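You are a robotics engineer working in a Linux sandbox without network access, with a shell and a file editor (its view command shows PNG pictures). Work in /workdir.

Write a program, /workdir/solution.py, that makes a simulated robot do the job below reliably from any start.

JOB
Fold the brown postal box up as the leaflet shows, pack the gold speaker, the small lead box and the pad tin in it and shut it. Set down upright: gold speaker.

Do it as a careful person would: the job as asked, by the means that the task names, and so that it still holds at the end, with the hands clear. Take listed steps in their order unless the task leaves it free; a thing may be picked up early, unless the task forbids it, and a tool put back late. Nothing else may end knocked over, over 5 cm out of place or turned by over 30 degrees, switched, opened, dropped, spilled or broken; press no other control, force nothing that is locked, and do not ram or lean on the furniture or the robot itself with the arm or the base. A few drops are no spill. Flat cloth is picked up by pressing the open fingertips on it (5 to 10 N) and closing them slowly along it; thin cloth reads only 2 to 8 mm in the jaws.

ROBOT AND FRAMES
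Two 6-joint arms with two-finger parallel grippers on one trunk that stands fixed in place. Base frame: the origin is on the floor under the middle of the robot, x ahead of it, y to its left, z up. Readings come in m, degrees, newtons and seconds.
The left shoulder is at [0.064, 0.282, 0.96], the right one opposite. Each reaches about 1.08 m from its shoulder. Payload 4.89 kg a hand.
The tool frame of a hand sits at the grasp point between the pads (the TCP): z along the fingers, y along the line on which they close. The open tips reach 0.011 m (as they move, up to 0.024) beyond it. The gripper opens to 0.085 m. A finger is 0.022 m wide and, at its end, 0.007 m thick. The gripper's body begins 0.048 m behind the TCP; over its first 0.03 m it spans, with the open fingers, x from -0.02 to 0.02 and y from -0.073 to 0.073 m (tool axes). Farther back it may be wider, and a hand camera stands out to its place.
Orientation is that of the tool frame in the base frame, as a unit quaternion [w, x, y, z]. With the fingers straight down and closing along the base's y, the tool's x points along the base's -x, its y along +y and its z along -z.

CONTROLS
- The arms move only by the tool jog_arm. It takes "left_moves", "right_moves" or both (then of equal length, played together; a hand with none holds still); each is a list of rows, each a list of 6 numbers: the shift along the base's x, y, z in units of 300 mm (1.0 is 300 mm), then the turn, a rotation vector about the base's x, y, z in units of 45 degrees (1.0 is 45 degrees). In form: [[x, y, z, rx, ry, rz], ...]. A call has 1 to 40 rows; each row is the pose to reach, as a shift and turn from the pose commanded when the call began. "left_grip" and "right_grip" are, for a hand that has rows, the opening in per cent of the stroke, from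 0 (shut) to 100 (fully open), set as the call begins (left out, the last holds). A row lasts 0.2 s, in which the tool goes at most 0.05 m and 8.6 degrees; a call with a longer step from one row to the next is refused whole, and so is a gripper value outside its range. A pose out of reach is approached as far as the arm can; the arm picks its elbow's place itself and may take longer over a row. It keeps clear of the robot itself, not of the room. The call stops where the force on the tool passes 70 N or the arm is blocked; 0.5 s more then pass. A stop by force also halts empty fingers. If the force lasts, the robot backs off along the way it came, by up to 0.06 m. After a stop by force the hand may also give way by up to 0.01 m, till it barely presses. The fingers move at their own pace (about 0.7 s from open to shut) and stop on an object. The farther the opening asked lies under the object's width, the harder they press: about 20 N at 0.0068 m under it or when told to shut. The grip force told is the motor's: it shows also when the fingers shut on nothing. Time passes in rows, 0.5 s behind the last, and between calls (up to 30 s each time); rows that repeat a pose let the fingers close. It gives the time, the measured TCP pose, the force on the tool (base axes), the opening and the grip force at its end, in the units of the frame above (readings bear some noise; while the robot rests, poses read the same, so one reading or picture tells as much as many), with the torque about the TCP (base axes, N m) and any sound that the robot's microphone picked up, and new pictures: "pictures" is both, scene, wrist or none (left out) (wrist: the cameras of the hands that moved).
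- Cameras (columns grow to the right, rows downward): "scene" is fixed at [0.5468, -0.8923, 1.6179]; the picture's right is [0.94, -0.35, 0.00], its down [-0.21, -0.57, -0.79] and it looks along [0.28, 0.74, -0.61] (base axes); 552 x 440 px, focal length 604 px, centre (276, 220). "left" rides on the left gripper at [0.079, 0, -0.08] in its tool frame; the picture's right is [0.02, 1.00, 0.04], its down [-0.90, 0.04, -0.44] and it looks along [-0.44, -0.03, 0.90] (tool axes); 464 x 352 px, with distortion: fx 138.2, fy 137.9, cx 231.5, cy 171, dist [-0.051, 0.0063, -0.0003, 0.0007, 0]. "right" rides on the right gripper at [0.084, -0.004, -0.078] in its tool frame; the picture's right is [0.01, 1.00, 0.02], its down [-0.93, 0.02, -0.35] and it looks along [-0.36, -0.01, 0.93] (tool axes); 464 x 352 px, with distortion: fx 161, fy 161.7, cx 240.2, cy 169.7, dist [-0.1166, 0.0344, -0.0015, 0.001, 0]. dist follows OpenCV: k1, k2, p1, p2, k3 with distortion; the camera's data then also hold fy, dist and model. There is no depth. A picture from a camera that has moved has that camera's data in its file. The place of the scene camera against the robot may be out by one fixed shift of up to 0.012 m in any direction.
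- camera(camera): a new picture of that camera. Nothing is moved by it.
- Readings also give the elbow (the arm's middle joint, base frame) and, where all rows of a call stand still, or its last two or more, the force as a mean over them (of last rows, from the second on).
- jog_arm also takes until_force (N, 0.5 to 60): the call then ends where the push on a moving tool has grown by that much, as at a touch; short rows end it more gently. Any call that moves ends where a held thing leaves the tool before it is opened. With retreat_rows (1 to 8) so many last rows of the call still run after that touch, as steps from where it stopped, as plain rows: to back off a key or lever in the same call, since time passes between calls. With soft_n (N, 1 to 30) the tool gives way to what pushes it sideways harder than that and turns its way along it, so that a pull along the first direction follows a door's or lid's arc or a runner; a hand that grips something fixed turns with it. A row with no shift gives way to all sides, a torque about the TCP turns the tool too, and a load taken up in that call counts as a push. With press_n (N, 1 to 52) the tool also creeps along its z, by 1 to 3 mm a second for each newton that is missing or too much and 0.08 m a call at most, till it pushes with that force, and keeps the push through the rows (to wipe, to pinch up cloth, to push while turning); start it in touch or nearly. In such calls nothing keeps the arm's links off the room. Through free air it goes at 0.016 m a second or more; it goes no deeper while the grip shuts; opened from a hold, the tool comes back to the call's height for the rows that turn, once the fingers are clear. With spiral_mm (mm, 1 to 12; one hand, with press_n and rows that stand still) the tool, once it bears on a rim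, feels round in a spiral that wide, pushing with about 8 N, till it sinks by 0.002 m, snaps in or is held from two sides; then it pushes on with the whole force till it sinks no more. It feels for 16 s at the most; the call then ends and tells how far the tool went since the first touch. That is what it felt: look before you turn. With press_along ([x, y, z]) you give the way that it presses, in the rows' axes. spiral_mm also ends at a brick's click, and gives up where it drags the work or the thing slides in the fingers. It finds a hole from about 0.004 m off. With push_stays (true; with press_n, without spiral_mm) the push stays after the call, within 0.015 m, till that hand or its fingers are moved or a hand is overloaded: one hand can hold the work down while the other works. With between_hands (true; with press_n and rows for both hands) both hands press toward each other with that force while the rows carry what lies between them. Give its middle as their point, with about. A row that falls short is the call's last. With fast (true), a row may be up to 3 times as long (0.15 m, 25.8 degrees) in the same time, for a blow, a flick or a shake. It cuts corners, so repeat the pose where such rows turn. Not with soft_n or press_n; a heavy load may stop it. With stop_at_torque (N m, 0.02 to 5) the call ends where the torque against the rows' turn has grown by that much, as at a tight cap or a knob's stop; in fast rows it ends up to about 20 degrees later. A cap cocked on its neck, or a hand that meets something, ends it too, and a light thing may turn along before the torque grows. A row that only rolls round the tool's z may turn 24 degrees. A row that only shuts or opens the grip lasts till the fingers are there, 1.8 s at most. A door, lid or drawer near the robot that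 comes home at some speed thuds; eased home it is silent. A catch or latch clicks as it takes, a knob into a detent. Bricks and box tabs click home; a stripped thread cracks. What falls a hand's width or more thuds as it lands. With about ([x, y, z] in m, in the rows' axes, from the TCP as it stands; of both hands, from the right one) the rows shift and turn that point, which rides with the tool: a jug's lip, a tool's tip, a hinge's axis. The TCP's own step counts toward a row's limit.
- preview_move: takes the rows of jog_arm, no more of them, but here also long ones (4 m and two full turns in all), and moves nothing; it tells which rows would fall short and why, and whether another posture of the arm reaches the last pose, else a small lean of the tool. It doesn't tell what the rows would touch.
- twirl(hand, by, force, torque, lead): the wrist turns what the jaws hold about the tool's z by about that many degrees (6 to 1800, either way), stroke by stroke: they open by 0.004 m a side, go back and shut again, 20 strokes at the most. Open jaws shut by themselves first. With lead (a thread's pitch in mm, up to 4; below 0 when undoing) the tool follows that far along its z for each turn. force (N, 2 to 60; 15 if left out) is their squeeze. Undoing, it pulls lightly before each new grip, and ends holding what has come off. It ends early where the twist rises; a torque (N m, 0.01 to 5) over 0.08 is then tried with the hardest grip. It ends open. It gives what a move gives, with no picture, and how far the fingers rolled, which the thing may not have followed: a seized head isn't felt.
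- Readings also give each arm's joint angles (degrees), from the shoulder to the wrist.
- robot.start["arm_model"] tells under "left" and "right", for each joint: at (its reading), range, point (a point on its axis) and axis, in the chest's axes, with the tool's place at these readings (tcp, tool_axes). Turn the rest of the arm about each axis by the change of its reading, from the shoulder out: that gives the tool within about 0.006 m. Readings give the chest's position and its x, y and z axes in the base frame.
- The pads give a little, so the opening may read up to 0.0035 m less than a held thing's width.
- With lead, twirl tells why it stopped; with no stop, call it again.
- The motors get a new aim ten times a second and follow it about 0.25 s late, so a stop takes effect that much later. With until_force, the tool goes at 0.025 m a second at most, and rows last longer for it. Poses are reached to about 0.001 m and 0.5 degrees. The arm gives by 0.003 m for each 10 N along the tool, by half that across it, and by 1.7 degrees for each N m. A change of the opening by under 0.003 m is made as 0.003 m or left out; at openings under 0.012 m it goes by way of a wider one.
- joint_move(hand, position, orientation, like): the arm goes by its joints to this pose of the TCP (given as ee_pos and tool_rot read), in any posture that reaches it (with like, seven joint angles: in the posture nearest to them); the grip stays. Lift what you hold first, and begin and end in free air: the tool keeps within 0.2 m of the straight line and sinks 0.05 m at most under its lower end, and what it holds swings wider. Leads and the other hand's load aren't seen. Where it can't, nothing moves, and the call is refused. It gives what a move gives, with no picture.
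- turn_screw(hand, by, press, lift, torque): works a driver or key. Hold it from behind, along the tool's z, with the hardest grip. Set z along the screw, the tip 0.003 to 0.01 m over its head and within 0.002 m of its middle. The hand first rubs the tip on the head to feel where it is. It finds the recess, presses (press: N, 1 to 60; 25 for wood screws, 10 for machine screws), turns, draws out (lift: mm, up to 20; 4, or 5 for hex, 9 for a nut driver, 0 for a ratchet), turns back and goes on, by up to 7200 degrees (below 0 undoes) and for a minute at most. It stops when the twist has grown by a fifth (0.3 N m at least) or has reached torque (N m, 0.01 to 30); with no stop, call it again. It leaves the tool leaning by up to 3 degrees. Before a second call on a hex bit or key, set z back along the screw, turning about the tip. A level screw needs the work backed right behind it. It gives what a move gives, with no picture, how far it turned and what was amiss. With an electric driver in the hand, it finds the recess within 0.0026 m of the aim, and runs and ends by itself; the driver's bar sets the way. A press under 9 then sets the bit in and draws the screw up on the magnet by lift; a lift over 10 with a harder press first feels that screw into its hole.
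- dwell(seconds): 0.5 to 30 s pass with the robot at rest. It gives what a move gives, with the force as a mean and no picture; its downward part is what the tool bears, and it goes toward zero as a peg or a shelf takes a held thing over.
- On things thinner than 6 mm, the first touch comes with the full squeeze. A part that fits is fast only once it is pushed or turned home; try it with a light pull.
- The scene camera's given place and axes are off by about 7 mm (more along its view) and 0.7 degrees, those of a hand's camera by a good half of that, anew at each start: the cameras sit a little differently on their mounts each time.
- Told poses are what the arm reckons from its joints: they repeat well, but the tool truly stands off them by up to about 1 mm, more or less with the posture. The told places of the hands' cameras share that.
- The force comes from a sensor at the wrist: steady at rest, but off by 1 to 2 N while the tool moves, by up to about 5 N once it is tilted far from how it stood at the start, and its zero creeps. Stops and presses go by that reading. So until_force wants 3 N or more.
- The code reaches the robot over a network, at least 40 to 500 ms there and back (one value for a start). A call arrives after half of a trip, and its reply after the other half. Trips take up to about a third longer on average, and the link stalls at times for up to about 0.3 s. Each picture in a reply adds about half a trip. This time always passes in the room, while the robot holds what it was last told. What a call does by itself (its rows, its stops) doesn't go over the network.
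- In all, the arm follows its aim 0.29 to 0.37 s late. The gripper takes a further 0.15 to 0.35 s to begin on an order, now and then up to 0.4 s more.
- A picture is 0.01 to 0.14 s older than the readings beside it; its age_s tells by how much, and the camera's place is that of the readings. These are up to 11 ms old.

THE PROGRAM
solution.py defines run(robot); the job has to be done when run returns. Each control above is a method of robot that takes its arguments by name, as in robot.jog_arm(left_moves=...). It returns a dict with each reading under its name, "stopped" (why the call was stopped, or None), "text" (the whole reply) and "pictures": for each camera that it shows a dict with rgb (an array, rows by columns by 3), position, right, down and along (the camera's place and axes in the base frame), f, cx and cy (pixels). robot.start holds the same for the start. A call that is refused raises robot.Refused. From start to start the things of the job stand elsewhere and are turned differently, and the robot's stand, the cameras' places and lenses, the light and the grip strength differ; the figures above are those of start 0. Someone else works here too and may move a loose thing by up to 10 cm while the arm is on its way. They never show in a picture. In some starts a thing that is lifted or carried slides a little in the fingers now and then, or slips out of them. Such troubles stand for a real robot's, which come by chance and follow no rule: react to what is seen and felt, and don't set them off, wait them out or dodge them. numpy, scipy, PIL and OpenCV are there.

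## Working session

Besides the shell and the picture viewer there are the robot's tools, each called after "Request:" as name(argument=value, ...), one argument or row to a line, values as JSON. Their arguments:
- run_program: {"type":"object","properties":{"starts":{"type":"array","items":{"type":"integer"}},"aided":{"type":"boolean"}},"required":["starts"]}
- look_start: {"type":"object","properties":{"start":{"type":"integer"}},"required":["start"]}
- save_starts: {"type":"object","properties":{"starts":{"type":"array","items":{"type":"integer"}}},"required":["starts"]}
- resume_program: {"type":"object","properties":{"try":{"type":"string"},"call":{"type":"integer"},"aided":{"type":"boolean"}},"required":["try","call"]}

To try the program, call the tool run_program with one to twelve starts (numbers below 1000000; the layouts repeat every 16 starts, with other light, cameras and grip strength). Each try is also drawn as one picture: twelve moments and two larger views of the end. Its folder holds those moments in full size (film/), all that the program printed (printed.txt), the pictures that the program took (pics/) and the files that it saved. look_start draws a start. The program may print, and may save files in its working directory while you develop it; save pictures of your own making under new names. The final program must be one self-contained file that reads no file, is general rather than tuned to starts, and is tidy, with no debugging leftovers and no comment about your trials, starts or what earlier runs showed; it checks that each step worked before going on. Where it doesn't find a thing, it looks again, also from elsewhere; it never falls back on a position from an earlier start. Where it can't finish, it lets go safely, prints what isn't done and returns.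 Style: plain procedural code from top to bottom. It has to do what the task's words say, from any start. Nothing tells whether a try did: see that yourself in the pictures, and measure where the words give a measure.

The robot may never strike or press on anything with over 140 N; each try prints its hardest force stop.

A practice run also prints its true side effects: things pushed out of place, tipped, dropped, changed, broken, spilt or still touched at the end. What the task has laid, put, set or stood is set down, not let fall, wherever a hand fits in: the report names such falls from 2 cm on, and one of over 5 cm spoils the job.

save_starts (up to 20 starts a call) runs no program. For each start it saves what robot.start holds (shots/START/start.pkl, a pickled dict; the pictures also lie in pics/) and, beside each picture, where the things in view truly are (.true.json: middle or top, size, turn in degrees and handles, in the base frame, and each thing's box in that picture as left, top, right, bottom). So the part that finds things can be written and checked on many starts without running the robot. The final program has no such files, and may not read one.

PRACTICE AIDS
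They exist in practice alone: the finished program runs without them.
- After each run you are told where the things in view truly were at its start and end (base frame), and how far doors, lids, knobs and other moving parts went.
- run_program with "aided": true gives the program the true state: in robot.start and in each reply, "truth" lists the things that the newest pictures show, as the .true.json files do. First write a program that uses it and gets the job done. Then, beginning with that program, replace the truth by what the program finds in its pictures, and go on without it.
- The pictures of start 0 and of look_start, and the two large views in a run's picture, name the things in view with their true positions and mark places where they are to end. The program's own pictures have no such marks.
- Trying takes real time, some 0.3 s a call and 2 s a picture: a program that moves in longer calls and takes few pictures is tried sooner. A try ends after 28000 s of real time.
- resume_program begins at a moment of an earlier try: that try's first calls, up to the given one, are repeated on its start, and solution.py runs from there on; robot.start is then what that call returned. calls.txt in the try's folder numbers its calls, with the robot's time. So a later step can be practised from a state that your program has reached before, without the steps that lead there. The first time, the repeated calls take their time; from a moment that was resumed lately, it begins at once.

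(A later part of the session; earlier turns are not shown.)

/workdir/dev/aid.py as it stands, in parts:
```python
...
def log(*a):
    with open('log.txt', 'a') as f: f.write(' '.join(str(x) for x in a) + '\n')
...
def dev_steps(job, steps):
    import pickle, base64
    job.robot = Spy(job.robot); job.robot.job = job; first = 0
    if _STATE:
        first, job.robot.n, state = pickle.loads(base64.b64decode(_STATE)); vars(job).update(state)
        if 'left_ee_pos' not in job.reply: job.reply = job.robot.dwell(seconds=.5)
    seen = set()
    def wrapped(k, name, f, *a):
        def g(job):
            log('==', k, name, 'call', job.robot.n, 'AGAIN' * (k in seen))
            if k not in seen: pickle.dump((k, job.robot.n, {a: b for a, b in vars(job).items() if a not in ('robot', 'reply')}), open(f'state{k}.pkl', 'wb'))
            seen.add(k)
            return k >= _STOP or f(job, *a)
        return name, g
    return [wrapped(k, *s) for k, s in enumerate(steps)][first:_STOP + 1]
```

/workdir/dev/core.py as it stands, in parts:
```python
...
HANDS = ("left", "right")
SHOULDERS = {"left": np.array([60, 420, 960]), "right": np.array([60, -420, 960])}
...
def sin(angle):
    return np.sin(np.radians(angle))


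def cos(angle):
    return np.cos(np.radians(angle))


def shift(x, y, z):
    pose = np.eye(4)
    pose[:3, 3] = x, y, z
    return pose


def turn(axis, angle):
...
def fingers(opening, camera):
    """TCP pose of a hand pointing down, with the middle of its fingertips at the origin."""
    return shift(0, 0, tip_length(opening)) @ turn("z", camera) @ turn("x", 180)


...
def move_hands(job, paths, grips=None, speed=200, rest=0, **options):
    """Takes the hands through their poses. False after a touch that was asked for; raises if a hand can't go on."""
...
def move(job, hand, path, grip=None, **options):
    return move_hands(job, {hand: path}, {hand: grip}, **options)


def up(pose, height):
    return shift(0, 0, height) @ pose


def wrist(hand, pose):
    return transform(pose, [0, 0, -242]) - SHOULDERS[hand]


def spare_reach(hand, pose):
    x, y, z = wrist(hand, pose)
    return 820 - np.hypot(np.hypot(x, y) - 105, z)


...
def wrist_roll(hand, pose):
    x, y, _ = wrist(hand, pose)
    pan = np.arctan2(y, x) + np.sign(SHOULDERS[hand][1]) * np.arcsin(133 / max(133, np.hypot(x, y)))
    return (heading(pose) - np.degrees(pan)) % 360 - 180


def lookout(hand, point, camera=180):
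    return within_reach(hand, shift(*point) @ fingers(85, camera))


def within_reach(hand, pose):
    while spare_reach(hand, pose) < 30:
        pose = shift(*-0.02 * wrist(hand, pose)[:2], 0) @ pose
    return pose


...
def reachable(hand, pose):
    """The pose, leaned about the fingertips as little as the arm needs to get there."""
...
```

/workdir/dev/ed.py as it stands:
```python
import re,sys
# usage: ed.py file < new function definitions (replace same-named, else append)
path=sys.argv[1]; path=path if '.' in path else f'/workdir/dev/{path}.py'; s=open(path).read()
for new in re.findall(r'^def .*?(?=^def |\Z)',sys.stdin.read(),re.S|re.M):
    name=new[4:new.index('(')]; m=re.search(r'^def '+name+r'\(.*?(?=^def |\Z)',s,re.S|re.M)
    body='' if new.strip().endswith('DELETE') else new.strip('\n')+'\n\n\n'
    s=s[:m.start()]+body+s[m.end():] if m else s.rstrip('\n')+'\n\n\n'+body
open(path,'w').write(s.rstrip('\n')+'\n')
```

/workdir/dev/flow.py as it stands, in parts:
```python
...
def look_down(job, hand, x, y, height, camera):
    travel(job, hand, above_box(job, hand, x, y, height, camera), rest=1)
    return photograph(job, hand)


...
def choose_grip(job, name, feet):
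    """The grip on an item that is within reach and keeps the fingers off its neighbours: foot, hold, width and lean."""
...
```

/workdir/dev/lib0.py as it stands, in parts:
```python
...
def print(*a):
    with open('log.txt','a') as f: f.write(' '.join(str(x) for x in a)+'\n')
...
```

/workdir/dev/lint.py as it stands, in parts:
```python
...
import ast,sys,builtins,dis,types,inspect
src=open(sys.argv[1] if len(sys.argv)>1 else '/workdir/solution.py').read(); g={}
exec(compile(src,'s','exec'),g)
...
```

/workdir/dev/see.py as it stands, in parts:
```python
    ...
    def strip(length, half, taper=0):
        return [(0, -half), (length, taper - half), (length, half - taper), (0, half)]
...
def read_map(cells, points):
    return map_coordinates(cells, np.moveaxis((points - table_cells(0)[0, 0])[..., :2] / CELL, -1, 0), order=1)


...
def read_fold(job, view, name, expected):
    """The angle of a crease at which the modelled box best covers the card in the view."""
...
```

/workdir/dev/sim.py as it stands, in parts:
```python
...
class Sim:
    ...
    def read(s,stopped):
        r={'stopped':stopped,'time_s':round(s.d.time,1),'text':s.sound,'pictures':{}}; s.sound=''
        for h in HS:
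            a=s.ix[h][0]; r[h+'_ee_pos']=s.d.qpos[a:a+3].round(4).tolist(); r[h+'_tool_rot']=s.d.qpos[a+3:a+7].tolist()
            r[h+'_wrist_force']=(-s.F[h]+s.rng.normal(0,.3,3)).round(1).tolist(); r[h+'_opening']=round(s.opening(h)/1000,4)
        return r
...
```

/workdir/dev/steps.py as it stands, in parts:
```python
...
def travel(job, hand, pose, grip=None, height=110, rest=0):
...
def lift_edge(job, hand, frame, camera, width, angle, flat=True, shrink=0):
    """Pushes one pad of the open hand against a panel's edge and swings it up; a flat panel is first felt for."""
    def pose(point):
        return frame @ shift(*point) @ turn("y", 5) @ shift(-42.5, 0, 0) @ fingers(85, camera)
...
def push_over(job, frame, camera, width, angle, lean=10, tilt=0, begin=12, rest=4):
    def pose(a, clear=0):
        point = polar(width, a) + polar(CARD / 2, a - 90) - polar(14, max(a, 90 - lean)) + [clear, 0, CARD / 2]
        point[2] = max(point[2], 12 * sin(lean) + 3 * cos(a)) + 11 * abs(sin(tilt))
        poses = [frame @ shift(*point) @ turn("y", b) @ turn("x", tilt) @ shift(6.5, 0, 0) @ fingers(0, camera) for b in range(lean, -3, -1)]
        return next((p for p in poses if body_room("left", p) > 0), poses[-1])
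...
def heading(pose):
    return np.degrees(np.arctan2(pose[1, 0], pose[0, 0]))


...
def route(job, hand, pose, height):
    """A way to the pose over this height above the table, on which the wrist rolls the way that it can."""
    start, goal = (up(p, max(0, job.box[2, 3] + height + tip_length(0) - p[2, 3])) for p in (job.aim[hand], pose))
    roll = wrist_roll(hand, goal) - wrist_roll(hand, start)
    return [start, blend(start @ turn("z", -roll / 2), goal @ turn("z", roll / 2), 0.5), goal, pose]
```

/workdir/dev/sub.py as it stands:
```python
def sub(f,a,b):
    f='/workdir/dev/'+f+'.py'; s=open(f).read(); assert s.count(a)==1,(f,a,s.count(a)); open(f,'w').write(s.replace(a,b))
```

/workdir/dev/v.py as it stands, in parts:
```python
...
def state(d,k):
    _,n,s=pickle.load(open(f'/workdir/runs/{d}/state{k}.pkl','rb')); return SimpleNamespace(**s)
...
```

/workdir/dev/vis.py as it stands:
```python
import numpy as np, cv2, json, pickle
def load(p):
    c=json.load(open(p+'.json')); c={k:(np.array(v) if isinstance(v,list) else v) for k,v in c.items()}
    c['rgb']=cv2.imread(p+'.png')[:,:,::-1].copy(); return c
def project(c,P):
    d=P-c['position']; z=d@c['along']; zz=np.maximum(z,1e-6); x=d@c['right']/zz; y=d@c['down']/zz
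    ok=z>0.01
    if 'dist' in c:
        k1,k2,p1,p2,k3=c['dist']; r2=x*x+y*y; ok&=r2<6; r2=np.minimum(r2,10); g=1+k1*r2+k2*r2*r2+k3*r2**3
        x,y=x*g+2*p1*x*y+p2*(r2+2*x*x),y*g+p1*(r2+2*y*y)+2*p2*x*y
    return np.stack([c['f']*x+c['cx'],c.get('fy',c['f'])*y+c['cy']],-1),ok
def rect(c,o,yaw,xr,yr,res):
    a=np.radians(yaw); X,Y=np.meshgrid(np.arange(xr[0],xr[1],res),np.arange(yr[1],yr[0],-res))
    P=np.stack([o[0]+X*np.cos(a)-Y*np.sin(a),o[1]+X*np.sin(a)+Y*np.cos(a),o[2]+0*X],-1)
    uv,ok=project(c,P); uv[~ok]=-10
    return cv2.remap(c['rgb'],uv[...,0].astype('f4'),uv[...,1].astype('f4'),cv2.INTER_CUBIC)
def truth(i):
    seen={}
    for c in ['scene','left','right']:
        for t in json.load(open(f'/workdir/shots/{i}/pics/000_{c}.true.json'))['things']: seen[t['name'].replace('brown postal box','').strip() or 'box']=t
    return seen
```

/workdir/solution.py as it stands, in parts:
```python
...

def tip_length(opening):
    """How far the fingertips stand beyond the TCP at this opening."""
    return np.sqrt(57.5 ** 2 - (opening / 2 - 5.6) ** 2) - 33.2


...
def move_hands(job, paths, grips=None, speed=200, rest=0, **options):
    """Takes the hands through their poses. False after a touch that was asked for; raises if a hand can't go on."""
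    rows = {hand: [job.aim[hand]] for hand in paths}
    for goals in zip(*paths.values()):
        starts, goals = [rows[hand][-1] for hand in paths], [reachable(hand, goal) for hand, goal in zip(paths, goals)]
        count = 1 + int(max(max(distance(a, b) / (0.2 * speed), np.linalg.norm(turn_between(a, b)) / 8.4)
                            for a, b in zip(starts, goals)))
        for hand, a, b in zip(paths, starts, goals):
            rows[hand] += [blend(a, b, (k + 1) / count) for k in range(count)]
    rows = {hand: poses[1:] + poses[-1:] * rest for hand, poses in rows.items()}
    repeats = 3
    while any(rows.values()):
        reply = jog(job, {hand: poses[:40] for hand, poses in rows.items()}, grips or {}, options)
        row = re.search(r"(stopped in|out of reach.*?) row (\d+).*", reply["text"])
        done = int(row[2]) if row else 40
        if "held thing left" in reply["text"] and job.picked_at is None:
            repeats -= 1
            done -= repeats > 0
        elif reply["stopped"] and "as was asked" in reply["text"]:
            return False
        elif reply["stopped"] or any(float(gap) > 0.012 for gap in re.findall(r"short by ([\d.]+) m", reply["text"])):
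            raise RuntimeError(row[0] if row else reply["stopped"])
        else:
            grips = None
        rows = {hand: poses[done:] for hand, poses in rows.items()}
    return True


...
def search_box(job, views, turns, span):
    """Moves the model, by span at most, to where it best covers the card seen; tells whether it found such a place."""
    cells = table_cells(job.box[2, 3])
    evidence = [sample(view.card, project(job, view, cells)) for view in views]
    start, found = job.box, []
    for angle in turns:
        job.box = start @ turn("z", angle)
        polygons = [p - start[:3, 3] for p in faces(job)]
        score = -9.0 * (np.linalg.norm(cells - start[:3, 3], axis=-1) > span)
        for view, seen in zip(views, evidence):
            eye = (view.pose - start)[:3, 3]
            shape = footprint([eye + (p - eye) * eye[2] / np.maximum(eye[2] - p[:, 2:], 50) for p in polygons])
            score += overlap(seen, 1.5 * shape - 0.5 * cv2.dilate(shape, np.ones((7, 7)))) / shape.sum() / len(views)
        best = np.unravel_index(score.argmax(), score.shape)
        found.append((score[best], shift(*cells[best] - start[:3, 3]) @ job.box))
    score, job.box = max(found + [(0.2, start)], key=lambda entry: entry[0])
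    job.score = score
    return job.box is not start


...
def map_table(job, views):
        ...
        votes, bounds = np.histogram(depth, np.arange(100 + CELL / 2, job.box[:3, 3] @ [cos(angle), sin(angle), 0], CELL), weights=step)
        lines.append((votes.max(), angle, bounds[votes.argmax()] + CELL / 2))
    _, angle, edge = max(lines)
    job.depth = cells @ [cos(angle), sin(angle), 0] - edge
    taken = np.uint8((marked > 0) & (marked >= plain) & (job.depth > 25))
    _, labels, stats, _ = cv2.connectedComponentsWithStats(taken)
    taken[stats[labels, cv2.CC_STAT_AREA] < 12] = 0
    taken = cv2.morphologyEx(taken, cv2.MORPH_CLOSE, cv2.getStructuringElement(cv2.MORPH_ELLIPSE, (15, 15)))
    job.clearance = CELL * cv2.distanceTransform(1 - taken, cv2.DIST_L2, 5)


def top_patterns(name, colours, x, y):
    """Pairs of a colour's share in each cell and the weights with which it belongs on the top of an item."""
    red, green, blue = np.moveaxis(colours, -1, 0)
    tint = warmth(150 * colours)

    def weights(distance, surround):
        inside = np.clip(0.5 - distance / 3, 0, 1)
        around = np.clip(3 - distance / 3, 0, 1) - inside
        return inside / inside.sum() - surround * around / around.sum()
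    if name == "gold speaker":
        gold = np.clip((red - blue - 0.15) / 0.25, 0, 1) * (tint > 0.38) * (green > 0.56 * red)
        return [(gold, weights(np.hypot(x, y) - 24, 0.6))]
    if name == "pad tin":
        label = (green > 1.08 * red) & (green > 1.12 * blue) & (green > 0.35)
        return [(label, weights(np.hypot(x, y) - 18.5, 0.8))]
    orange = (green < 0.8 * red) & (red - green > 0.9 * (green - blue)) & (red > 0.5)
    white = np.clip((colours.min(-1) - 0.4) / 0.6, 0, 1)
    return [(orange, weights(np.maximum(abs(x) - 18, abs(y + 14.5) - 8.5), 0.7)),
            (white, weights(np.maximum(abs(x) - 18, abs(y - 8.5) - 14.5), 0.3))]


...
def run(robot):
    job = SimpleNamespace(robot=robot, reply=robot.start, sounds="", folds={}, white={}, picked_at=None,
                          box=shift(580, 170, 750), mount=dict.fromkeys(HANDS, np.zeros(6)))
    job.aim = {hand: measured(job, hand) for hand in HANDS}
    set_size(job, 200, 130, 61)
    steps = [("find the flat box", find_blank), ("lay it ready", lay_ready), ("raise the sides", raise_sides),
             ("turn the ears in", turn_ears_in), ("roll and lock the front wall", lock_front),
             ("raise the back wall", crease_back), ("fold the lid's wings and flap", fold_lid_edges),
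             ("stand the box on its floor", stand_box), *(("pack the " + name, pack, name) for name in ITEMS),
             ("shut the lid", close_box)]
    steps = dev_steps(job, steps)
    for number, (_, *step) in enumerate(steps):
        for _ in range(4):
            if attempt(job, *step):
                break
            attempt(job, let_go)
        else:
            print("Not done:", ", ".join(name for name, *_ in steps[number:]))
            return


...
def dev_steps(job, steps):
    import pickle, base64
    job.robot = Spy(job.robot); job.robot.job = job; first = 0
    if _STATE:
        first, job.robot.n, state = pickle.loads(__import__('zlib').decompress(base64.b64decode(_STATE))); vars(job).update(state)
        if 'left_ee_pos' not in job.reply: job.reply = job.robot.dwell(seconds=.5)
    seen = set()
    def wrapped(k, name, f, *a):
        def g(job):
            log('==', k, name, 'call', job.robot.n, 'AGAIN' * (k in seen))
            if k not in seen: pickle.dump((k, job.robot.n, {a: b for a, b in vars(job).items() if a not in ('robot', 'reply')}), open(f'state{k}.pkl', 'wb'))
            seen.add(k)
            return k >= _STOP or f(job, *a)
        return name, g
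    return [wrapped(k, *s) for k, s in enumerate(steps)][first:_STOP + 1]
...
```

```bash
cd /workdir && python3 dev/l.py 050_start72 9 9 | cut -c1-420 | head -8; sed -n '250,254p' runs/050_start72/calls.txt | cut -c1-300; cat dev/v.py; python3 - <<'E'
import pickle
s=pickle.load(open('/workdir/shots/0/start.pkl','rb'))
for h in 'left','right': print(h,[(j['at'],j['range']) for j in s['arm_model'][h]['joints']] if 'joints' in s['arm_model'][h] else s['arm_model'][h])
print(s.keys())
E
```

```text
##### 050_start72
== 9 pack the small lead box call 248 #I G None #I B [3. 1.] 1 #I T [2. 0.] -27
252 travel 620.5 R e[-2,-2,20] o85.3 right hand out of reach, approached as far as the arm can: row 22 (row 22: joint 6 at its end (1 is at the shoulder); short by 0.003 m and 4.0 degrees)
253 travel 621.7 R e[-2,-3,17] right hand out of reach, approached as far as the arm can: row 1 (row 1: joint 6 at its end (1 is at the shoulder); short by 0.017 m and 4.0 degrees)
254 let_go 623.7 L o85.3 R o85.3
255 stand_back 624.9 L R; L o85.3 R o85.3 #F 299 [2,0,0,0.2] 82,87,89,83,84,91,87,80,90,46,31,4,97,99 #S 0.80 #d2
== 9 pack the small lead box call 258 AGAIN > [2,0,0,0.2] #I G None #I B [3. 1.] 1 #I T [2. 0.] -27
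250 614.2 s jog_arm
251 614.5 s camera
252 620.5 s jog_arm
253 621.7 s jog_arm
254 623.7 s jog_arm
import sys,pickle,json,time; sys.path.insert(0,'/workdir/dev')
import vis
exec(''.join(open(f'/workdir/dev/{n}.py').read() for n in ('core','see','steps','flow')))
HALF=0.5
_H = [61, 63, 59.5, 58.5, 64.5, 63.5, 59.5, 62.5, 60, 58.5, 59, 58, 59.5, 61, 59, 63.5]
np.set_printoptions(precision=2,suppress=True,linewidth=200)
def tjob(i):
    b=vis.truth(i)['box']; job=SimpleNamespace(L=b['size'][0]*1000,W=b['size'][1]*1000,H=_H[i%16],mount={h:np.zeros(6) for h in HANDS},folds={}); set_size(job,job.L,job.W,job.H)
    job.box=shift(b['centre'][0]*1000,b['centre'][1]*1000,(b['centre'][2]*1000-1.5+sum(b['foot_top_z'])*1000-3)/3)@turn('z',b['yaw']); return job
def start_views(i):
    p=pickle.load(open(f'/workdir/shots/{i}/start.pkl','rb'))['pictures']; return {h:make_view(h,p[h]) for h in p}
def overlay(job,view,z=2,m=None):
    im=cv2.resize(np.uint8(view.image[:,:,::-1]),None,fx=z,fy=z,interpolation=cv2.INTER_CUBIC)
    for b in borders(faces(job)[1::2]):
        p=project(job,view,b); p=p[p[:,0]!=-999]
        if len(p): cv2.polylines(im,[np.int32(((p+.5)*z-.5)*16)],True,(0,0,255),1,cv2.LINE_AA,4)
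    if m is not None:
        for p in m[1]: cv2.circle(im,tuple(np.int32((p+.5)*z)),1,(0,255,0),-1)
    return im
def grid(ims,cols):
    while len(ims)%cols: ims.append(ims[0]*0)
    cv2.imwrite('/workdir/tmp/a.png',np.vstack([np.hstack(ims[k:k+cols]) for k in range(0,len(ims),cols)]))
import glob,os
def run_views(d):
    out=[]; J=SimpleNamespace(white={})
    for p in sorted(glob.glob(f'/workdir/runs/{d}/pics/*.png')):
        n,h=os.path.basename(p)[:-4].split('_')
        if int(n) and h!='scene': v=make_view(J,h,vis.load(p[:-4])); v.n=int(n); v.path=p[:-4]; out.append(v)
    return out
def balanced(v): return v.colours
def state(d,k):
    _,n,s=pickle.load(open(f'/workdir/runs/{d}/state{k}.pkl','rb')); return SimpleNamespace(**s)
def view_at(job,d,call):
    run=f'/workdir/runs/{d}'
    cams=[int(l.split()[0]) for l in open(run+'/calls.txt') if l.strip().endswith('camera')]; P=[p for p in sorted(glob.glob(run+'/pics/*.png')) if '/000_' not in p]
    cams=cams[len(cams)-len(P):]; k=min(range(len(cams)),key=lambda k:abs(cams[k]-call)); f=P[k]
    return make_view(job,f[:-4].split('_')[-1],vis.load(f[:-4]))
def photo_calls(d,step,again=None):
    out=[];k=-1;n=-1
    for l in open(f'/workdir/runs/{d}/log.txt'):
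        if l.startswith('=='): k=int(l.split()[1]); n+=k==step
        elif k==step and again in (None,n) and (' photograph ' in l or ' peek ' in l): out.append(int(l.split()[0]))
    return out
left {'at': [-1.76, 3.78, 0.01, 107.06, 110.86, 89.97, -1.8], 'range': [[-170.0, 170.0], [-95.0, 112.0], [0.0, 0.0], [2.0, 164.0], [-66.0, 273.0], [-170.0, 170.0], [-175.0, 175.0]], 'point': [[0.06, 0.42, 0.0], [0.0642, 0.2821, 0.0], [0.0642, 0.2821, 0.0], [0.0882, 0.4139, 0.4241], [0.4544, 0.4251, 0.2846], [0.4583, 0.2982, 0.2846], [0.5583, 0.3012, 0.1847]], 'axis': [[0.0, 0.0, -1.0], [-0.0307, 0.9995, 0.0], [0.0, 0.0, 0.0], [-0.0307, 0.9995, 0.0], [0.0307, -0.9995, 0.0], [0.9995, 0.0307, 0.0004], [-0.0004, 0.0005, 1.0]], 'slides': [False, False, False, False, False, False, False], 'tcp': [0.5583, 0.3011, 0.0426], 'tool_axes': [[-1.0, 0.0007, -0.0004], [0.0007, 1.0, -0.0005], [0.0004, -0.0005, -1.0]]}
right {'at': [10.98, 1.8, 0.0, 97.55, 99.34, 90.09, 10.79], 'range': [[-170.0, 170.0], [-95.0, 112.0], [0.0, 0.0], [2.0, 164.0], [-66.0, 273.0], [-170.0, 170.0], [-175.0, 175.0]], 'point': [[0.06, -0.42, 0.0], [0.0337, -0.2845, 0.0], [0.0337, -0.2845, 0.0], [0.0717, -0.4106, 0.4248], [0.4515, -0.3369, 0.3611], [0.4273, -0.2123, 0.3611], [0.5255, -0.1934, 0.2611]], 'axis': [[0.0, 0.0, 1.0], [-0.1904, 0.9817, 0.0], [0.0, 0.0, 0.0], [-0.1904, 0.9817, 0.0], [0.1904, -0.9817, 0.0], [-0.9817, -0.1904, 0.0002], [0.0001, -0.0016, -1.0]], 'slides': [False, False, False, False, False, False, False], 'tcp': [0.5255, -0.1936, 0.1191], 'tool_axes': [[-1.0, -0.0032, -0.0001], [-0.0032, 1.0, -0.0016], [0.0001, -0.0016, -1.0]]}
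dict_keys(['stopped', 'text', 'time_s', 'left_ee_pos', 'left_tool_rot', 'left_wrist_force', 'left_ft_torque', 'left_opening', 'left_grip_force', 'left_joint angles', 'left_elbow', 'right_ee_pos', 'right_tool_rot', 'right_wrist_force', 'right_ft_torque', 'right_opening', 'right_grip_force', 'right_joint angles', 'right_elbow', 'chest position', 'chest axes', 'pictures', 'arm_model'])
```

```bash
cd /workdir && cat > tmp/t.py <<'E'
exec(open('/workdir/dev/v.py').read())
job=state('050_start72',9)
def exact(hand,pose):
    x, y, _ = wrist(hand, pose)
    pan = np.degrees(np.arctan2(y, x) + np.sign(SHOULDERS[hand][1]) * np.arcsin(133 / max(133, np.hypot(x, y))))
    a,b,_=np.array([-sin(pan),cos(pan),0])@pose[:3,:3]
    return np.degrees(np.arctan2(-a,b))
feet={'small lead box':shift(977,-97,753)@turn('z',102),'pad tin':shift(878,-127,753)}
foot,hold,w,lean=choose_grip(job,'small lead box',feet); print(heading(foot),w,lean)
p=within_reach("right", foot @ shift(-40, 0, 70) @ hold)
for q in foot@hold,p,reachable('right',p): print(q[:3,3],wrist_roll('right',q),exact('right',q))
edge = -read_map(job.depth, np.zeros((1, 3)))[0]
job.aim['right']=lookout("right", [edge+250, -150, job.box[2, 3] + 190])
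for q in route(job,'right',p,110): print(q[:3,3],heading(q),wrist_roll('right',q),exact('right',q))
for angle in range(0,360,90):
  for lean in 0,8,16,24:
    f=feet['small lead box']@turn('z',angle); h=shift(0, 0, 15 + 8 + 9 * sin(lean)) @ turn("y", -lean) @ shift(0, 0, -8) @ fingers(40, 0)
    print(angle,lean,round(heading(f)),round(wrist_roll('right',f@h)),round(exact('right',f@h)),round(spare_reach('right',up(f@h,70))),round(spare_reach('right',up(f@h,0))))
E
python3 tmp/t.py
```

```text
11.999999999999991 36 24
[971.05 -98.26 793.32] -179.48553533043295 -179.53001104844645
[ 931.93 -106.58  863.32] -179.4603913799527 -179.50704058510786
[ 931.93 -106.58  863.32] -179.4603913799527 -179.50704058510786
[ 800.   -150.    949.56] 180.0 -10.324746224740124 -10.32474622474014
[ 865.96 -128.29  916.12] 96.11790729796816 -94.80576473779688 -94.94719074279331
[ 931.93 -106.58  882.69] 11.99999999999999 -179.4603913799527 -179.50704058510786
[ 931.93 -106.58  863.32] 11.99999999999999 -179.4603913799527 -179.50704058510786
0 0 102 -90 -90 -59 -50
0 8 102 -87 -87 -55 -46
0 16 102 -85 -85 -51 -43
0 24 102 -83 -83 -48 -41
90 0 -168 0 0 -59 -50
90 8 -168 0 0 -94 -85
90 16 -168 0 0 -127 -120
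90 24 -168 0 0 -159 -152
180 0 -78 90 90 -59 -50
180 8 -78 88 88 -64 -55
180 16 -78 86 86 -69 -61
180 24 -78 84 84 -75 -68
270 0 12 -180 -180 -59 -50
270 8 12 -180 -180 -24 -15
270 16 12 -180 -180 11 20
270 24 12 -179 -180 46 54
```

```bash
cd /workdir && python3 - <<'E'
import sys; sys.path.insert(0,'dev')
from sub import sub
sub('flow',"""    for angle in range(0, 360, 10 if item.round else 90):
        foot, width = feet[name] @ turn("z", angle), item.widths[angle % 180 == 0]
""","""    for angle, askew in product(range(0, 360, 90), range(-40, 50, 10) if item.round else (-10, 0, 10)):
        foot, width = feet[name] @ turn("z", angle + askew), item.widths[angle % 180 == 0]
""")
sub('flow',"- 0.02 * roll - 5 * max(0, roll - 150))","- 0.02 * roll - 10 * max(0, roll - 164) - 3 * abs(askew) * (not item.round))")
sub('flow',"move_hands(job, {hand: [outward[hand] @ tips[hand]] for hand in HANDS}, speed=60, rest=1)",
 "move_hands(job, {hand: [up(outward[hand] @ tips[hand], z) for z in (12, 6, 3, 1.5, 0)] for hand in HANDS}, speed=80, rest=1)")
sub('steps',"""    travel(job, "left", start @ shift(0, 0, -45), 0, height=0 if begin < 30 else 110, rest=4)
    move(job, "left", [start] + [pose(a) for a in np.linspace(begin + 3, angle, 16)], speed=100, rest=rest)
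""","""    travel(job, "left", start @ shift(0, 0, -45), 0, rest=2)
    move(job, "left", [start] + [pose(angle + 20 - a) for a in np.geomspace(angle + 17 - begin, 20, 22)], speed=100, rest=rest)
""")
E
python3 dev/ed.py flow <<'E'
def fold_panel(job, name, frame, camera, width, angle, lean=10, tilt=0):
    """Overbends a panel to this angle, and looks whether it stays up when let go."""
    expected = 0.55 * angle - 10
    x, y, _ = (np.linalg.inv(job.box) @ frame)[:3, 3]
    for _ in range(3):
        if name in job.creased:
            break
        if job.folds.get(name, 0) > 8 or lift_edge(job, "left", frame, camera, width, 55):
            job.folds[name] = expected
            push_over(job, frame, camera, width, angle, lean, tilt, rest=9 if angle > 150 else 3)
        if read_fold(job, look_down(job, "left", x / 2, y - 10, 160, 90), name, expected) > expected - 20:
            job.creased.add(name)
    return name in job.creased
E
python3 - <<'E'
import sys; sys.path.insert(0,'/workdir/dev')
from sub import sub
sub('main','folds={}, white={}','folds={}, creased=set(), white={}')
sub('flow','job.flap, 180, 6, -14 * side','job.flap, 177, 6, -14 * side')
E
python3 dev/l.py 050 6 6 | grep -E "push_over" | cut -c1-150 | head -24
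```

```text
203 push_over 517.8 L [-5,2,13] e[-1,0,5]; L > [-0,-12,-41,0.4] 35 nw97 #R (wing, -1) 100
216 push_over 550.0 L [-2,0,12] e[0,0,5]; L > [1,-12,-41,0.4] 34 rw97 #R (wing, 1) 105; L [-2,3,-1]; L [-2,1,-1] > [-0,-10,-41,0.4] 34 flap52 #R flap 
187 push_over 420.1 L [-2,0,14] e[0,0,5]; L > [1,-10,-46,0.0] 33 nw96 #R (wing, -1) 100
200 push_over 447.9 L [-2,0,12] e[-1,0,5]; L > rw96 #R (wing, 1) 100
214 push_over 477.6 L [0,3,0]; L > [1,-10,-45,0.0] 33 flap52 #R flap 55
206 push_over 433.3 L [-3,-1,15] e[-1,0,5]; L [1,2,0] > [-1,-10,-45,-0.4] 33 nw96 #R (wing, -1) 100
219 push_over 460.1 L [-1,-1,15] e[0,0,5]; L > rw96 #R (wing, 1) 100
234 push_over 489.9 L [2,4,0]; L > [-1,-10,-44,-0.4] 32 flap52 #R flap 55
199 push_over 422.6 L [-6,-3,18] e[-1,1,5]; L > [0,-9,-41,-0.0] 33 nw96 #R (wing, -1) 100
212 push_over 448.9 L [0,-2,16] e[1,1,5]; L > rw96 #R (wing, 1) 100
192 push_over 478.4 L [-4,0,12] e[0,0,5]; L > [0,-11,-44,0.1] 35 nw97 #R (wing, -1) 100
206 push_over 511.9 L [-2,1,12] e[0,0,5]; L [-2,1,0] > [1,-11,-43,0.1] 34 rw97 #R (wing, 1) 100; L [-8,7,28] e[0,3,10]; L [-2,1,0] > [0,-10,-43,0.1] 3
196 push_over 428.2 L [-4,0,11] e[0,0,4]; L > [-1,-14,-51,0.2] 37 nw96 #R (wing, -1) 100
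210 push_over 458.4 L [-2,-1,11] e[0,0,4]; L > rw96 #R (wing, 1) 100
224 push_over 488.1 L [-2,2,0]; L > [-0,-14,-51,0.2] 37 flap51 #R flap 55
193 push_over 420.9 L [-2,-2,12] e[0,0,5]; L > [1,-12,-45,0.7] 37 nw96 #R (wing, -1) 100
207 push_over 448.8 L [0,-1,11] e[0,0,5]; L > [1,-12,-44,0.7] 37 rw96 #R (wing, 1) 100
221 push_over 477.6 L [-2,1,1]; L [0,-2,2] > [1,-11,-44,-0.3] 37 flap51 #R flap 55
202 push_over 434.5 L [-2,0,3] e[0,0,6] stopped in row 21 (left hand): the force on the tool passed its limit at 70 N (the readings are from after the
```

```bash
cd /workdir && python3 dev/l.py 050_start72 6 6 h | cut -c1-420 | tail -3; python3 dev/l.py 050_start72 5 5 | cut -c1-300 | tail -2; python3 dev/l.py 050_start76 10 10 | cut -c1-300 | head -12; ls runs/050_start72/film
```

```text
200 press 494.1 L [2,0,4] e[2,0,2] r [4,4,24]; L [4,1,5] e[2,0,2] r [4,4,24]; L [10,0,2] e[4,0,2] r [3,4,24]
203 lift_edge 501.0 L [7,1,4] e[3,0,2] r [2,4,25]; L r [2,3,25]
206 push_over 511.9 L [-2,1,12] e[0,0,5] r [2,3,25]; L [-2,1,0] r [1,2,25] > [1,-11,-43,0.1] 34 rw97 #R (wing, 1) 100; L [-8,7,28] e[0,3,10] r [3,0,24]; L [-2,1,0] r [1,0,26] > [0,-10,-43,0.1] 34 flap48 #R flap 55
166 press 410.9 L [-2,-5,0] e[-1,-2,-1]
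167 raise_back 416.3 L [-1,2,-3] > [-2,-0,-5,-0.0] 2 i87 t93 flap-21 l16 b84 rbe89; L [-2,0,-1]; L [-2,1,0] o85.3; L [-2,1,-1] > [-2,-0,-2,-0.0] flap14 rbe84 nbe84 b30 #R back 35

##### 050_start76
== 10 pack the pad tin call 281 #I G None #I B None #I T [ 0. -1.] 59 #I T [1. 0.] 59
288 pick 598.8 R e[0,0,10] stopped in row 2 (right hand): the force on the tool changed by as much as was asked; the commanded pose now lies on the row's line, as far along as the tool go
289 let_go 600.9 L o85.0 R o79.9
290 stand_back 602.4 L R; L o85.0 R o85.0 #F 295 [1,0,-0,-0.0] 85,86,90,83,86,90,89,87,90,51,28,9,96,97 #S 0.69 #d2
== 10 pack the pad tin call 293 AGAIN > [1,0,-0,-0.0] #I G None #I B None #I T [2. 0.] 58 #I T [0. 0.] 58
300 pick 618.0 R; R o42.8g20 #F 218 [1,1,-0,0.0] 85,86,89,101,86,90,89,86,90,51,29,9,97,97 #S 0.59 #d1
306 set_down 629.4 R [-1,-2,-1]
307 press 630.7 R; R; R [-1,0,3] e[0,0,2]
310 set_down 635.0 R o51.5; R
312 place 638.0 R o85.3 > [1,1,-0,0.0] #I T [1. 1.] 89
00_0s.png
01_29s.png
02_72s.png
03_95s.png
04_127s.png
05_164s.png
06_227s.png
07_283s.png
08_357s.png
09_445s.png
10_584s.png
11_700s.png
```

```bash
cd /workdir && grep -E "^(28[5-9]|29[89]|300) " runs/050_start76/log.txt | cut -c1-330; grep -E "^(28[5-9]|29[789]|300) " runs/050_start76/calls.txt | tr '\n' ';'; python3 dev/p.py 2 1 50_76:286 298
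```

```text
285 travel 594.3 R e[0,0,-2] o85.0
286 photograph None box [0,-1,-0,-0.2] 0 lid flap51 l9 nw96 rw96 t89 nfe90 f90 i90 rfe90 b29
287 travel 596.0 R o64.1
288 pick 598.8 R e[0,0,10] stopped in row 2 (right hand): the force on the tool changed by as much as was asked; the commanded pose now lies on the row's line, as far along as the tool go
289 let_go 600.9 L o85.0 R o79.9
298 photograph None box [1,0,-0,-0.0] 0 lid flap51 l9 nw96 rw96 t89 f90 nfe90 i90 rfe90 b29
299 travel 615.1 R o64.1
300 pick 618.0 R
285 594.3 s jog_arm;286 594.4 s camera;287 596.0 s jog_arm;288 598.8 s jog_arm;289 600.9 s jog_arm;297 613.4 s jog_arm;298 613.5 s camera;299 615.1 s jog_arm;300 618.0 s jog_arm;
```

View /workdir/tmp/a.png

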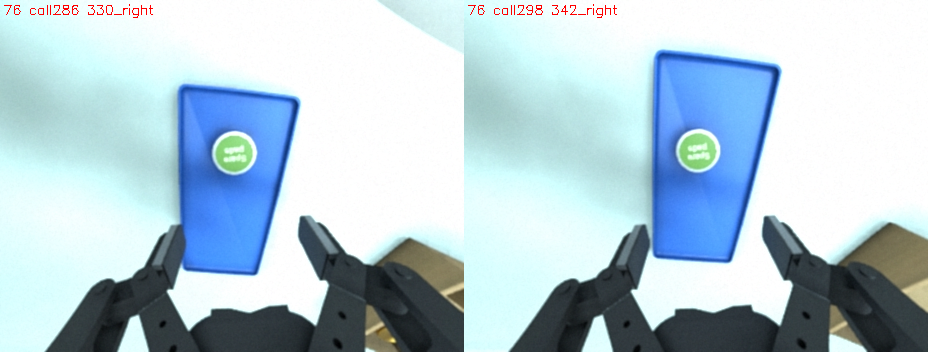

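```bash
cd /workdir && python3 - <<'E'
import glob,re
for d in sorted(glob.glob('/workdir/runs/0[345]*_start*/log.txt')):
    k=-1; out=[]; seen=False
    for l in open(d):
        if l.startswith('=='):
            k='pack' in l; seen|=k; name=l.strip()
            if k and 'AGAIN' in l: out.append('AGAIN:'+l.split()[-4])
        elif k is True and re.search('left the|thud|slid|slip',l): out.append(l[:40]+' '+re.search('(left the|thud|slid|slip).{0,30}',l)[0])
    if seen: print(d.split('/')[-2][:3]+'_'+d.split('start')[-1].split('/')[0], out or '', end=' | ')
E
```

```text
037_0  | 038_14  | 038_2  | 038_9  | 039_17  | 039_20  | 039_24  | 039_27  | 039_7  | 040_16  | 040_19  | 040_20  | 040_22  | 040_23  | 040_26  | 040_27  | 040_28  | 040_31  | 040_9  | 043_48  | 043_50  | 043_53  | 043_57  | 043_58  | 043_60 ['AGAIN:tin'] | 050_64  | 050_67  | 050_69  | 050_70  | 050_72 ['AGAIN:box', 'AGAIN:box', 'AGAIN:box'] | 050_73  | 050_76 ['AGAIN:tin'] | 
```

```bash
cd /workdir && mkdir -p old2 && cp dev/{core,see,steps,flow,main}.py old2/ && cat dev/ed.py dev/sub.py && python3 - <<'E'
import sys,re,ast; sys.path.insert(0,'dev')
from sub import sub
sub('flow',"""        if job.folds.get(name, 0) > 8 or lift_edge(job, "left", frame, camera, width, 55):
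            job.folds[name] = expected
            push_over(job, frame, camera, width, angle, lean, tilt, rest=9 if angle > 150 else 3)
""","""        if job.folds.get(name, 0) < 30:
            lift_edge(job, "left", frame, camera, width, 55)
        job.folds[name] = expected
        push_over(job, frame, camera, width, angle, lean, tilt, rest=9 if angle > 150 else 3)
""")
src=''.join(open(f'dev/{n}.py').read() for n in ('core','see','steps','flow','main'))
src=re.sub(r'\n *(peek\(job.*|job\.debug = score|job\.score = score|steps = dev_steps.*)','',src)
tree=ast.parse(src); L=src.split('\n')
F={n.name:'\n'.join(L[n.lineno-1:n.end_lineno]) for n in tree.body if isinstance(n,ast.FunctionDef)}
head=src[:src.index('\n\ndef sin')]
order=[("Geometry","sin cos polar shift turn up transform heading distance apart turn_between blend"),
("Moving the hands","tip_length fingers measured force opening wrist spare_reach body_room wrist_roll reachable within_reach lookout jog move_hands move route travel press"),
("The model of the box","set_size panels faces borders crease_frame side_frame front_point front_rim wall_grip lid_point wall_room above_box"),
("Seeing","warmth make_view photograph look_down stand_back project sample silhouette coverage match_edges fit_box table_cells read_map footprint overlap search_box locate read_fold map_table top_patterns spot_item"),
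("Finding the flat box and laying it ready","calibrate find_blank crowding awkwardness plan_drag sliding_tip drag lay_ready"),
("Folding","hold_down lift_edge push_over fold_panel raise_sides fold_ear turn_ears_in roll_front seat_tabs lock_front take_front draw_near raise_back crease_back fold_lid_edges stand_box"),
("Packing","find_items choose_grip pick set_down place pack"),
("Shutting","hold_rim lid_pusher flap_pusher shut_lid close_box"),
("The job","let_go attempt run")]
doc=dict(
wrist="Place of the wrist, counted from the arm's shoulder.",
spare_reach="How much farther the arm could stretch at this pose.",
body_room="How much nearer the wrist could come to the robot's body at this pose.",
wrist_roll="The angle of the arm's last joint at this pose.",
within_reach="The pose, drawn toward the shoulder till the arm reaches it with ease.",
lookout="Pose from which the open hand's camera looks down from about this point.",
travel="Lifts the hand, and takes it over the work to a pose.",
press="Advances by first, then stepwise up to limit, till the hand pushes this hard; tells whether it does.",
faces="Both faces of every panel, as polygons in the base frame.",
crease_frame="Frame on a crease of the box: y along the crease, x outward across the flat panel.",
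front_point="Point on the outside of the inner wall, from the front crease, with the wall raised and bent over so far.",
wall_grip="Pose in which the right hand pinches the double front wall.",
lid_point="Point on the lid, from the back crease, with the back wall and the lid turned by this angle in all.",
coverage=None,
table_cells="Points of a grid over the table; all maps of the table use these cells.",
footprint="The cells that polygons round the origin cover.",
overlap="For each cell: the sum of the cells under the shape when its origin lies there.",
find_blank="Looks over the table from several places till the flat box is seen, and measures it.",
push_over="Pushes a lifted panel on to this angle with the shut left fingers, and lets it spring back gently.",
raise_sides="Folds both side walls up.",
fold_ear="Takes an ear loosely between the fingers and overbends it inward; tells whether it was still between them.",
turn_ears_in="Turns the back ears in, then the front ears, and sets the side walls upright again.",
roll_front="Raises the front wall and rolls the inner wall over the ears; tells whether both end pinched together.",
lock_front="Rolls the front wall over the ears and presses it home till its tabs click.",
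take_front="Lowers the front wall if the box is tipped, and leaves the open right fingers astride it.",
raise_back="Pinches the lid's flap and swings lid and back wall up, pulled taut so that only the back crease bends.",
crease_back="Folds the back wall up while the right hand holds the box.",
fold_lid_edges="Holds the lid flat on the table and folds its wings and its flap up.",
pack="Finds an item, picks it up and sets it into the box.",
hold_rim="Holds the box down by the outer edge of its front wall.",
lid_pusher="Pose of the shut left fingers against the outside of the lid, this far from its crease.",
flap_pusher="Pose of the shut right fingers against the outside of the flap.",
shut_lid="Swings the lid over, pushing near its crease so that the back wall rises first, and tucks the flap in.",
close_box="Shuts the lid, and looks whether it stays shut with the hands clear.",
attempt="Runs an action, and counts a move that is stopped or refused as its failure.")
out='"""Folds the postal box as the leaflet shows, packs the three items into it and shuts it.\n\nLengths are in mm, angles in degrees and poses are 4 x 4 matrices. The frame of the box has its origin under the middle\nof the floor panel, x along the front wall and y toward the lid; L, W and H are its length, width and height.\n"""\n'+head
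for title,names in order:
    out+='\n\n# '+title+'\n'
    for k,n in enumerate(names.split()):
        t=F.pop(n)
        if doc.get(n):
            a,b=t.split('\n',1); assert not b.strip().startswith('"""'),n
            t=a+'\n    """'+doc[n]+'"""\n'+b
        if n in('tip_length','fingers'): t=re.sub(r'(?<!this )opening','gap',t)
        if n=='top_patterns': t=t.replace('distance','outside')
        out+=('\n' if k==0 else '\n\n')+t+'\n'
print('left over',list(F))
open('dev/final.py','w').write(out)
E
cat > dev/b.py <<'E'
"""b.py [stop] [run step] : dev build;  b.py f : final build"""
import sys,pickle,base64,glob,py_compile
a=sys.argv[1:]; s=open('/workdir/dev/final.py').read(); st=None
if a==['f']: open('/workdir/solution.py','w').write(s); py_compile.compile('/workdir/solution.py',doraise=True); sys.exit()
k='    for number, (_, *step) in enumerate(steps):'; assert k in s
s=s.replace(k,'    steps = dev_steps(job, steps)\n'+k)
k='    return job.box is not start'; assert k in s
s=s.replace(k,'    job.score = score\n'+k)+open('/workdir/dev/aid.py').read()
if len(a)>1:
    raw=open(f'/workdir/runs/{a[1]}/state{a[2]}.pkl','rb').read(); k,n,d=pickle.loads(raw); print('resume',a[1],'call',n)
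    import numpy as np,zlib
    st=base64.b64encode(zlib.compress(pickle.dumps((k,n,{**d,'depth':np.int16(d['depth']),'clearance':np.int16(d['clearance'])}))))
s=s.replace('pickle.loads(base64.b64decode(_STATE))',"pickle.loads(__import__('zlib').decompress(base64.b64decode(_STATE)))")
open('/workdir/solution.py','w').write(s+f'_STOP = {a[0] if a else 99}\n_STATE = {st}\n'); py_compile.compile('/workdir/solution.py',doraise=True)
E
sed -i "s/for n in ('core','see','steps','flow'))/for n in ('final',))/" dev/v.py; rm dev/{core,see,steps,flow,main}.py
python3 dev/b.py f; python3 dev/lint.py; wc solution.py; awk 'length>140' solution.py | wc -l
```

```text
import re,sys
# usage: ed.py file < new function definitions (replace same-named, else append)
path=sys.argv[1]; path=path if '.' in path else f'/workdir/dev/{path}.py'; s=open(path).read()
for new in re.findall(r'^def .*?(?=^def |\Z)',sys.stdin.read(),re.S|re.M):
    name=new[4:new.index('(')]; m=re.search(r'^def '+name+r'\(.*?(?=^def |\Z)',s,re.S|re.M)
    body='' if new.strip().endswith('DELETE') else new.strip('\n')+'\n\n\n'
    s=s[:m.start()]+body+s[m.end():] if m else s.rstrip('\n')+'\n\n\n'+body
open(path,'w').write(s.rstrip('\n')+'\n')
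def sub(f,a,b):
    f='/workdir/dev/'+f+'.py'; s=open(f).read(); assert s.count(a)==1,(f,a,s.count(a)); open(f,'w').write(s.replace(a,b))
left over []
unused: ['run']
 1168  8098 57648 solution.py
7
```

```bash
cd /workdir && sed -i "s/m=re.search(r'^def '+name+r'\\\\(.\*?(?=^def |/m=re.search(r'^def '+name+r'\\\\(.*?(?=^def |^# |/" dev/ed.py && grep -n "m=re" dev/ed.py; python3 dev/b.py
```

```text
5:    name=new[4:new.index('(')]; m=re.search(r'^def '+name+r'\(.*?(?=^def |^# |\Z)',s,re.S|re.M)
```

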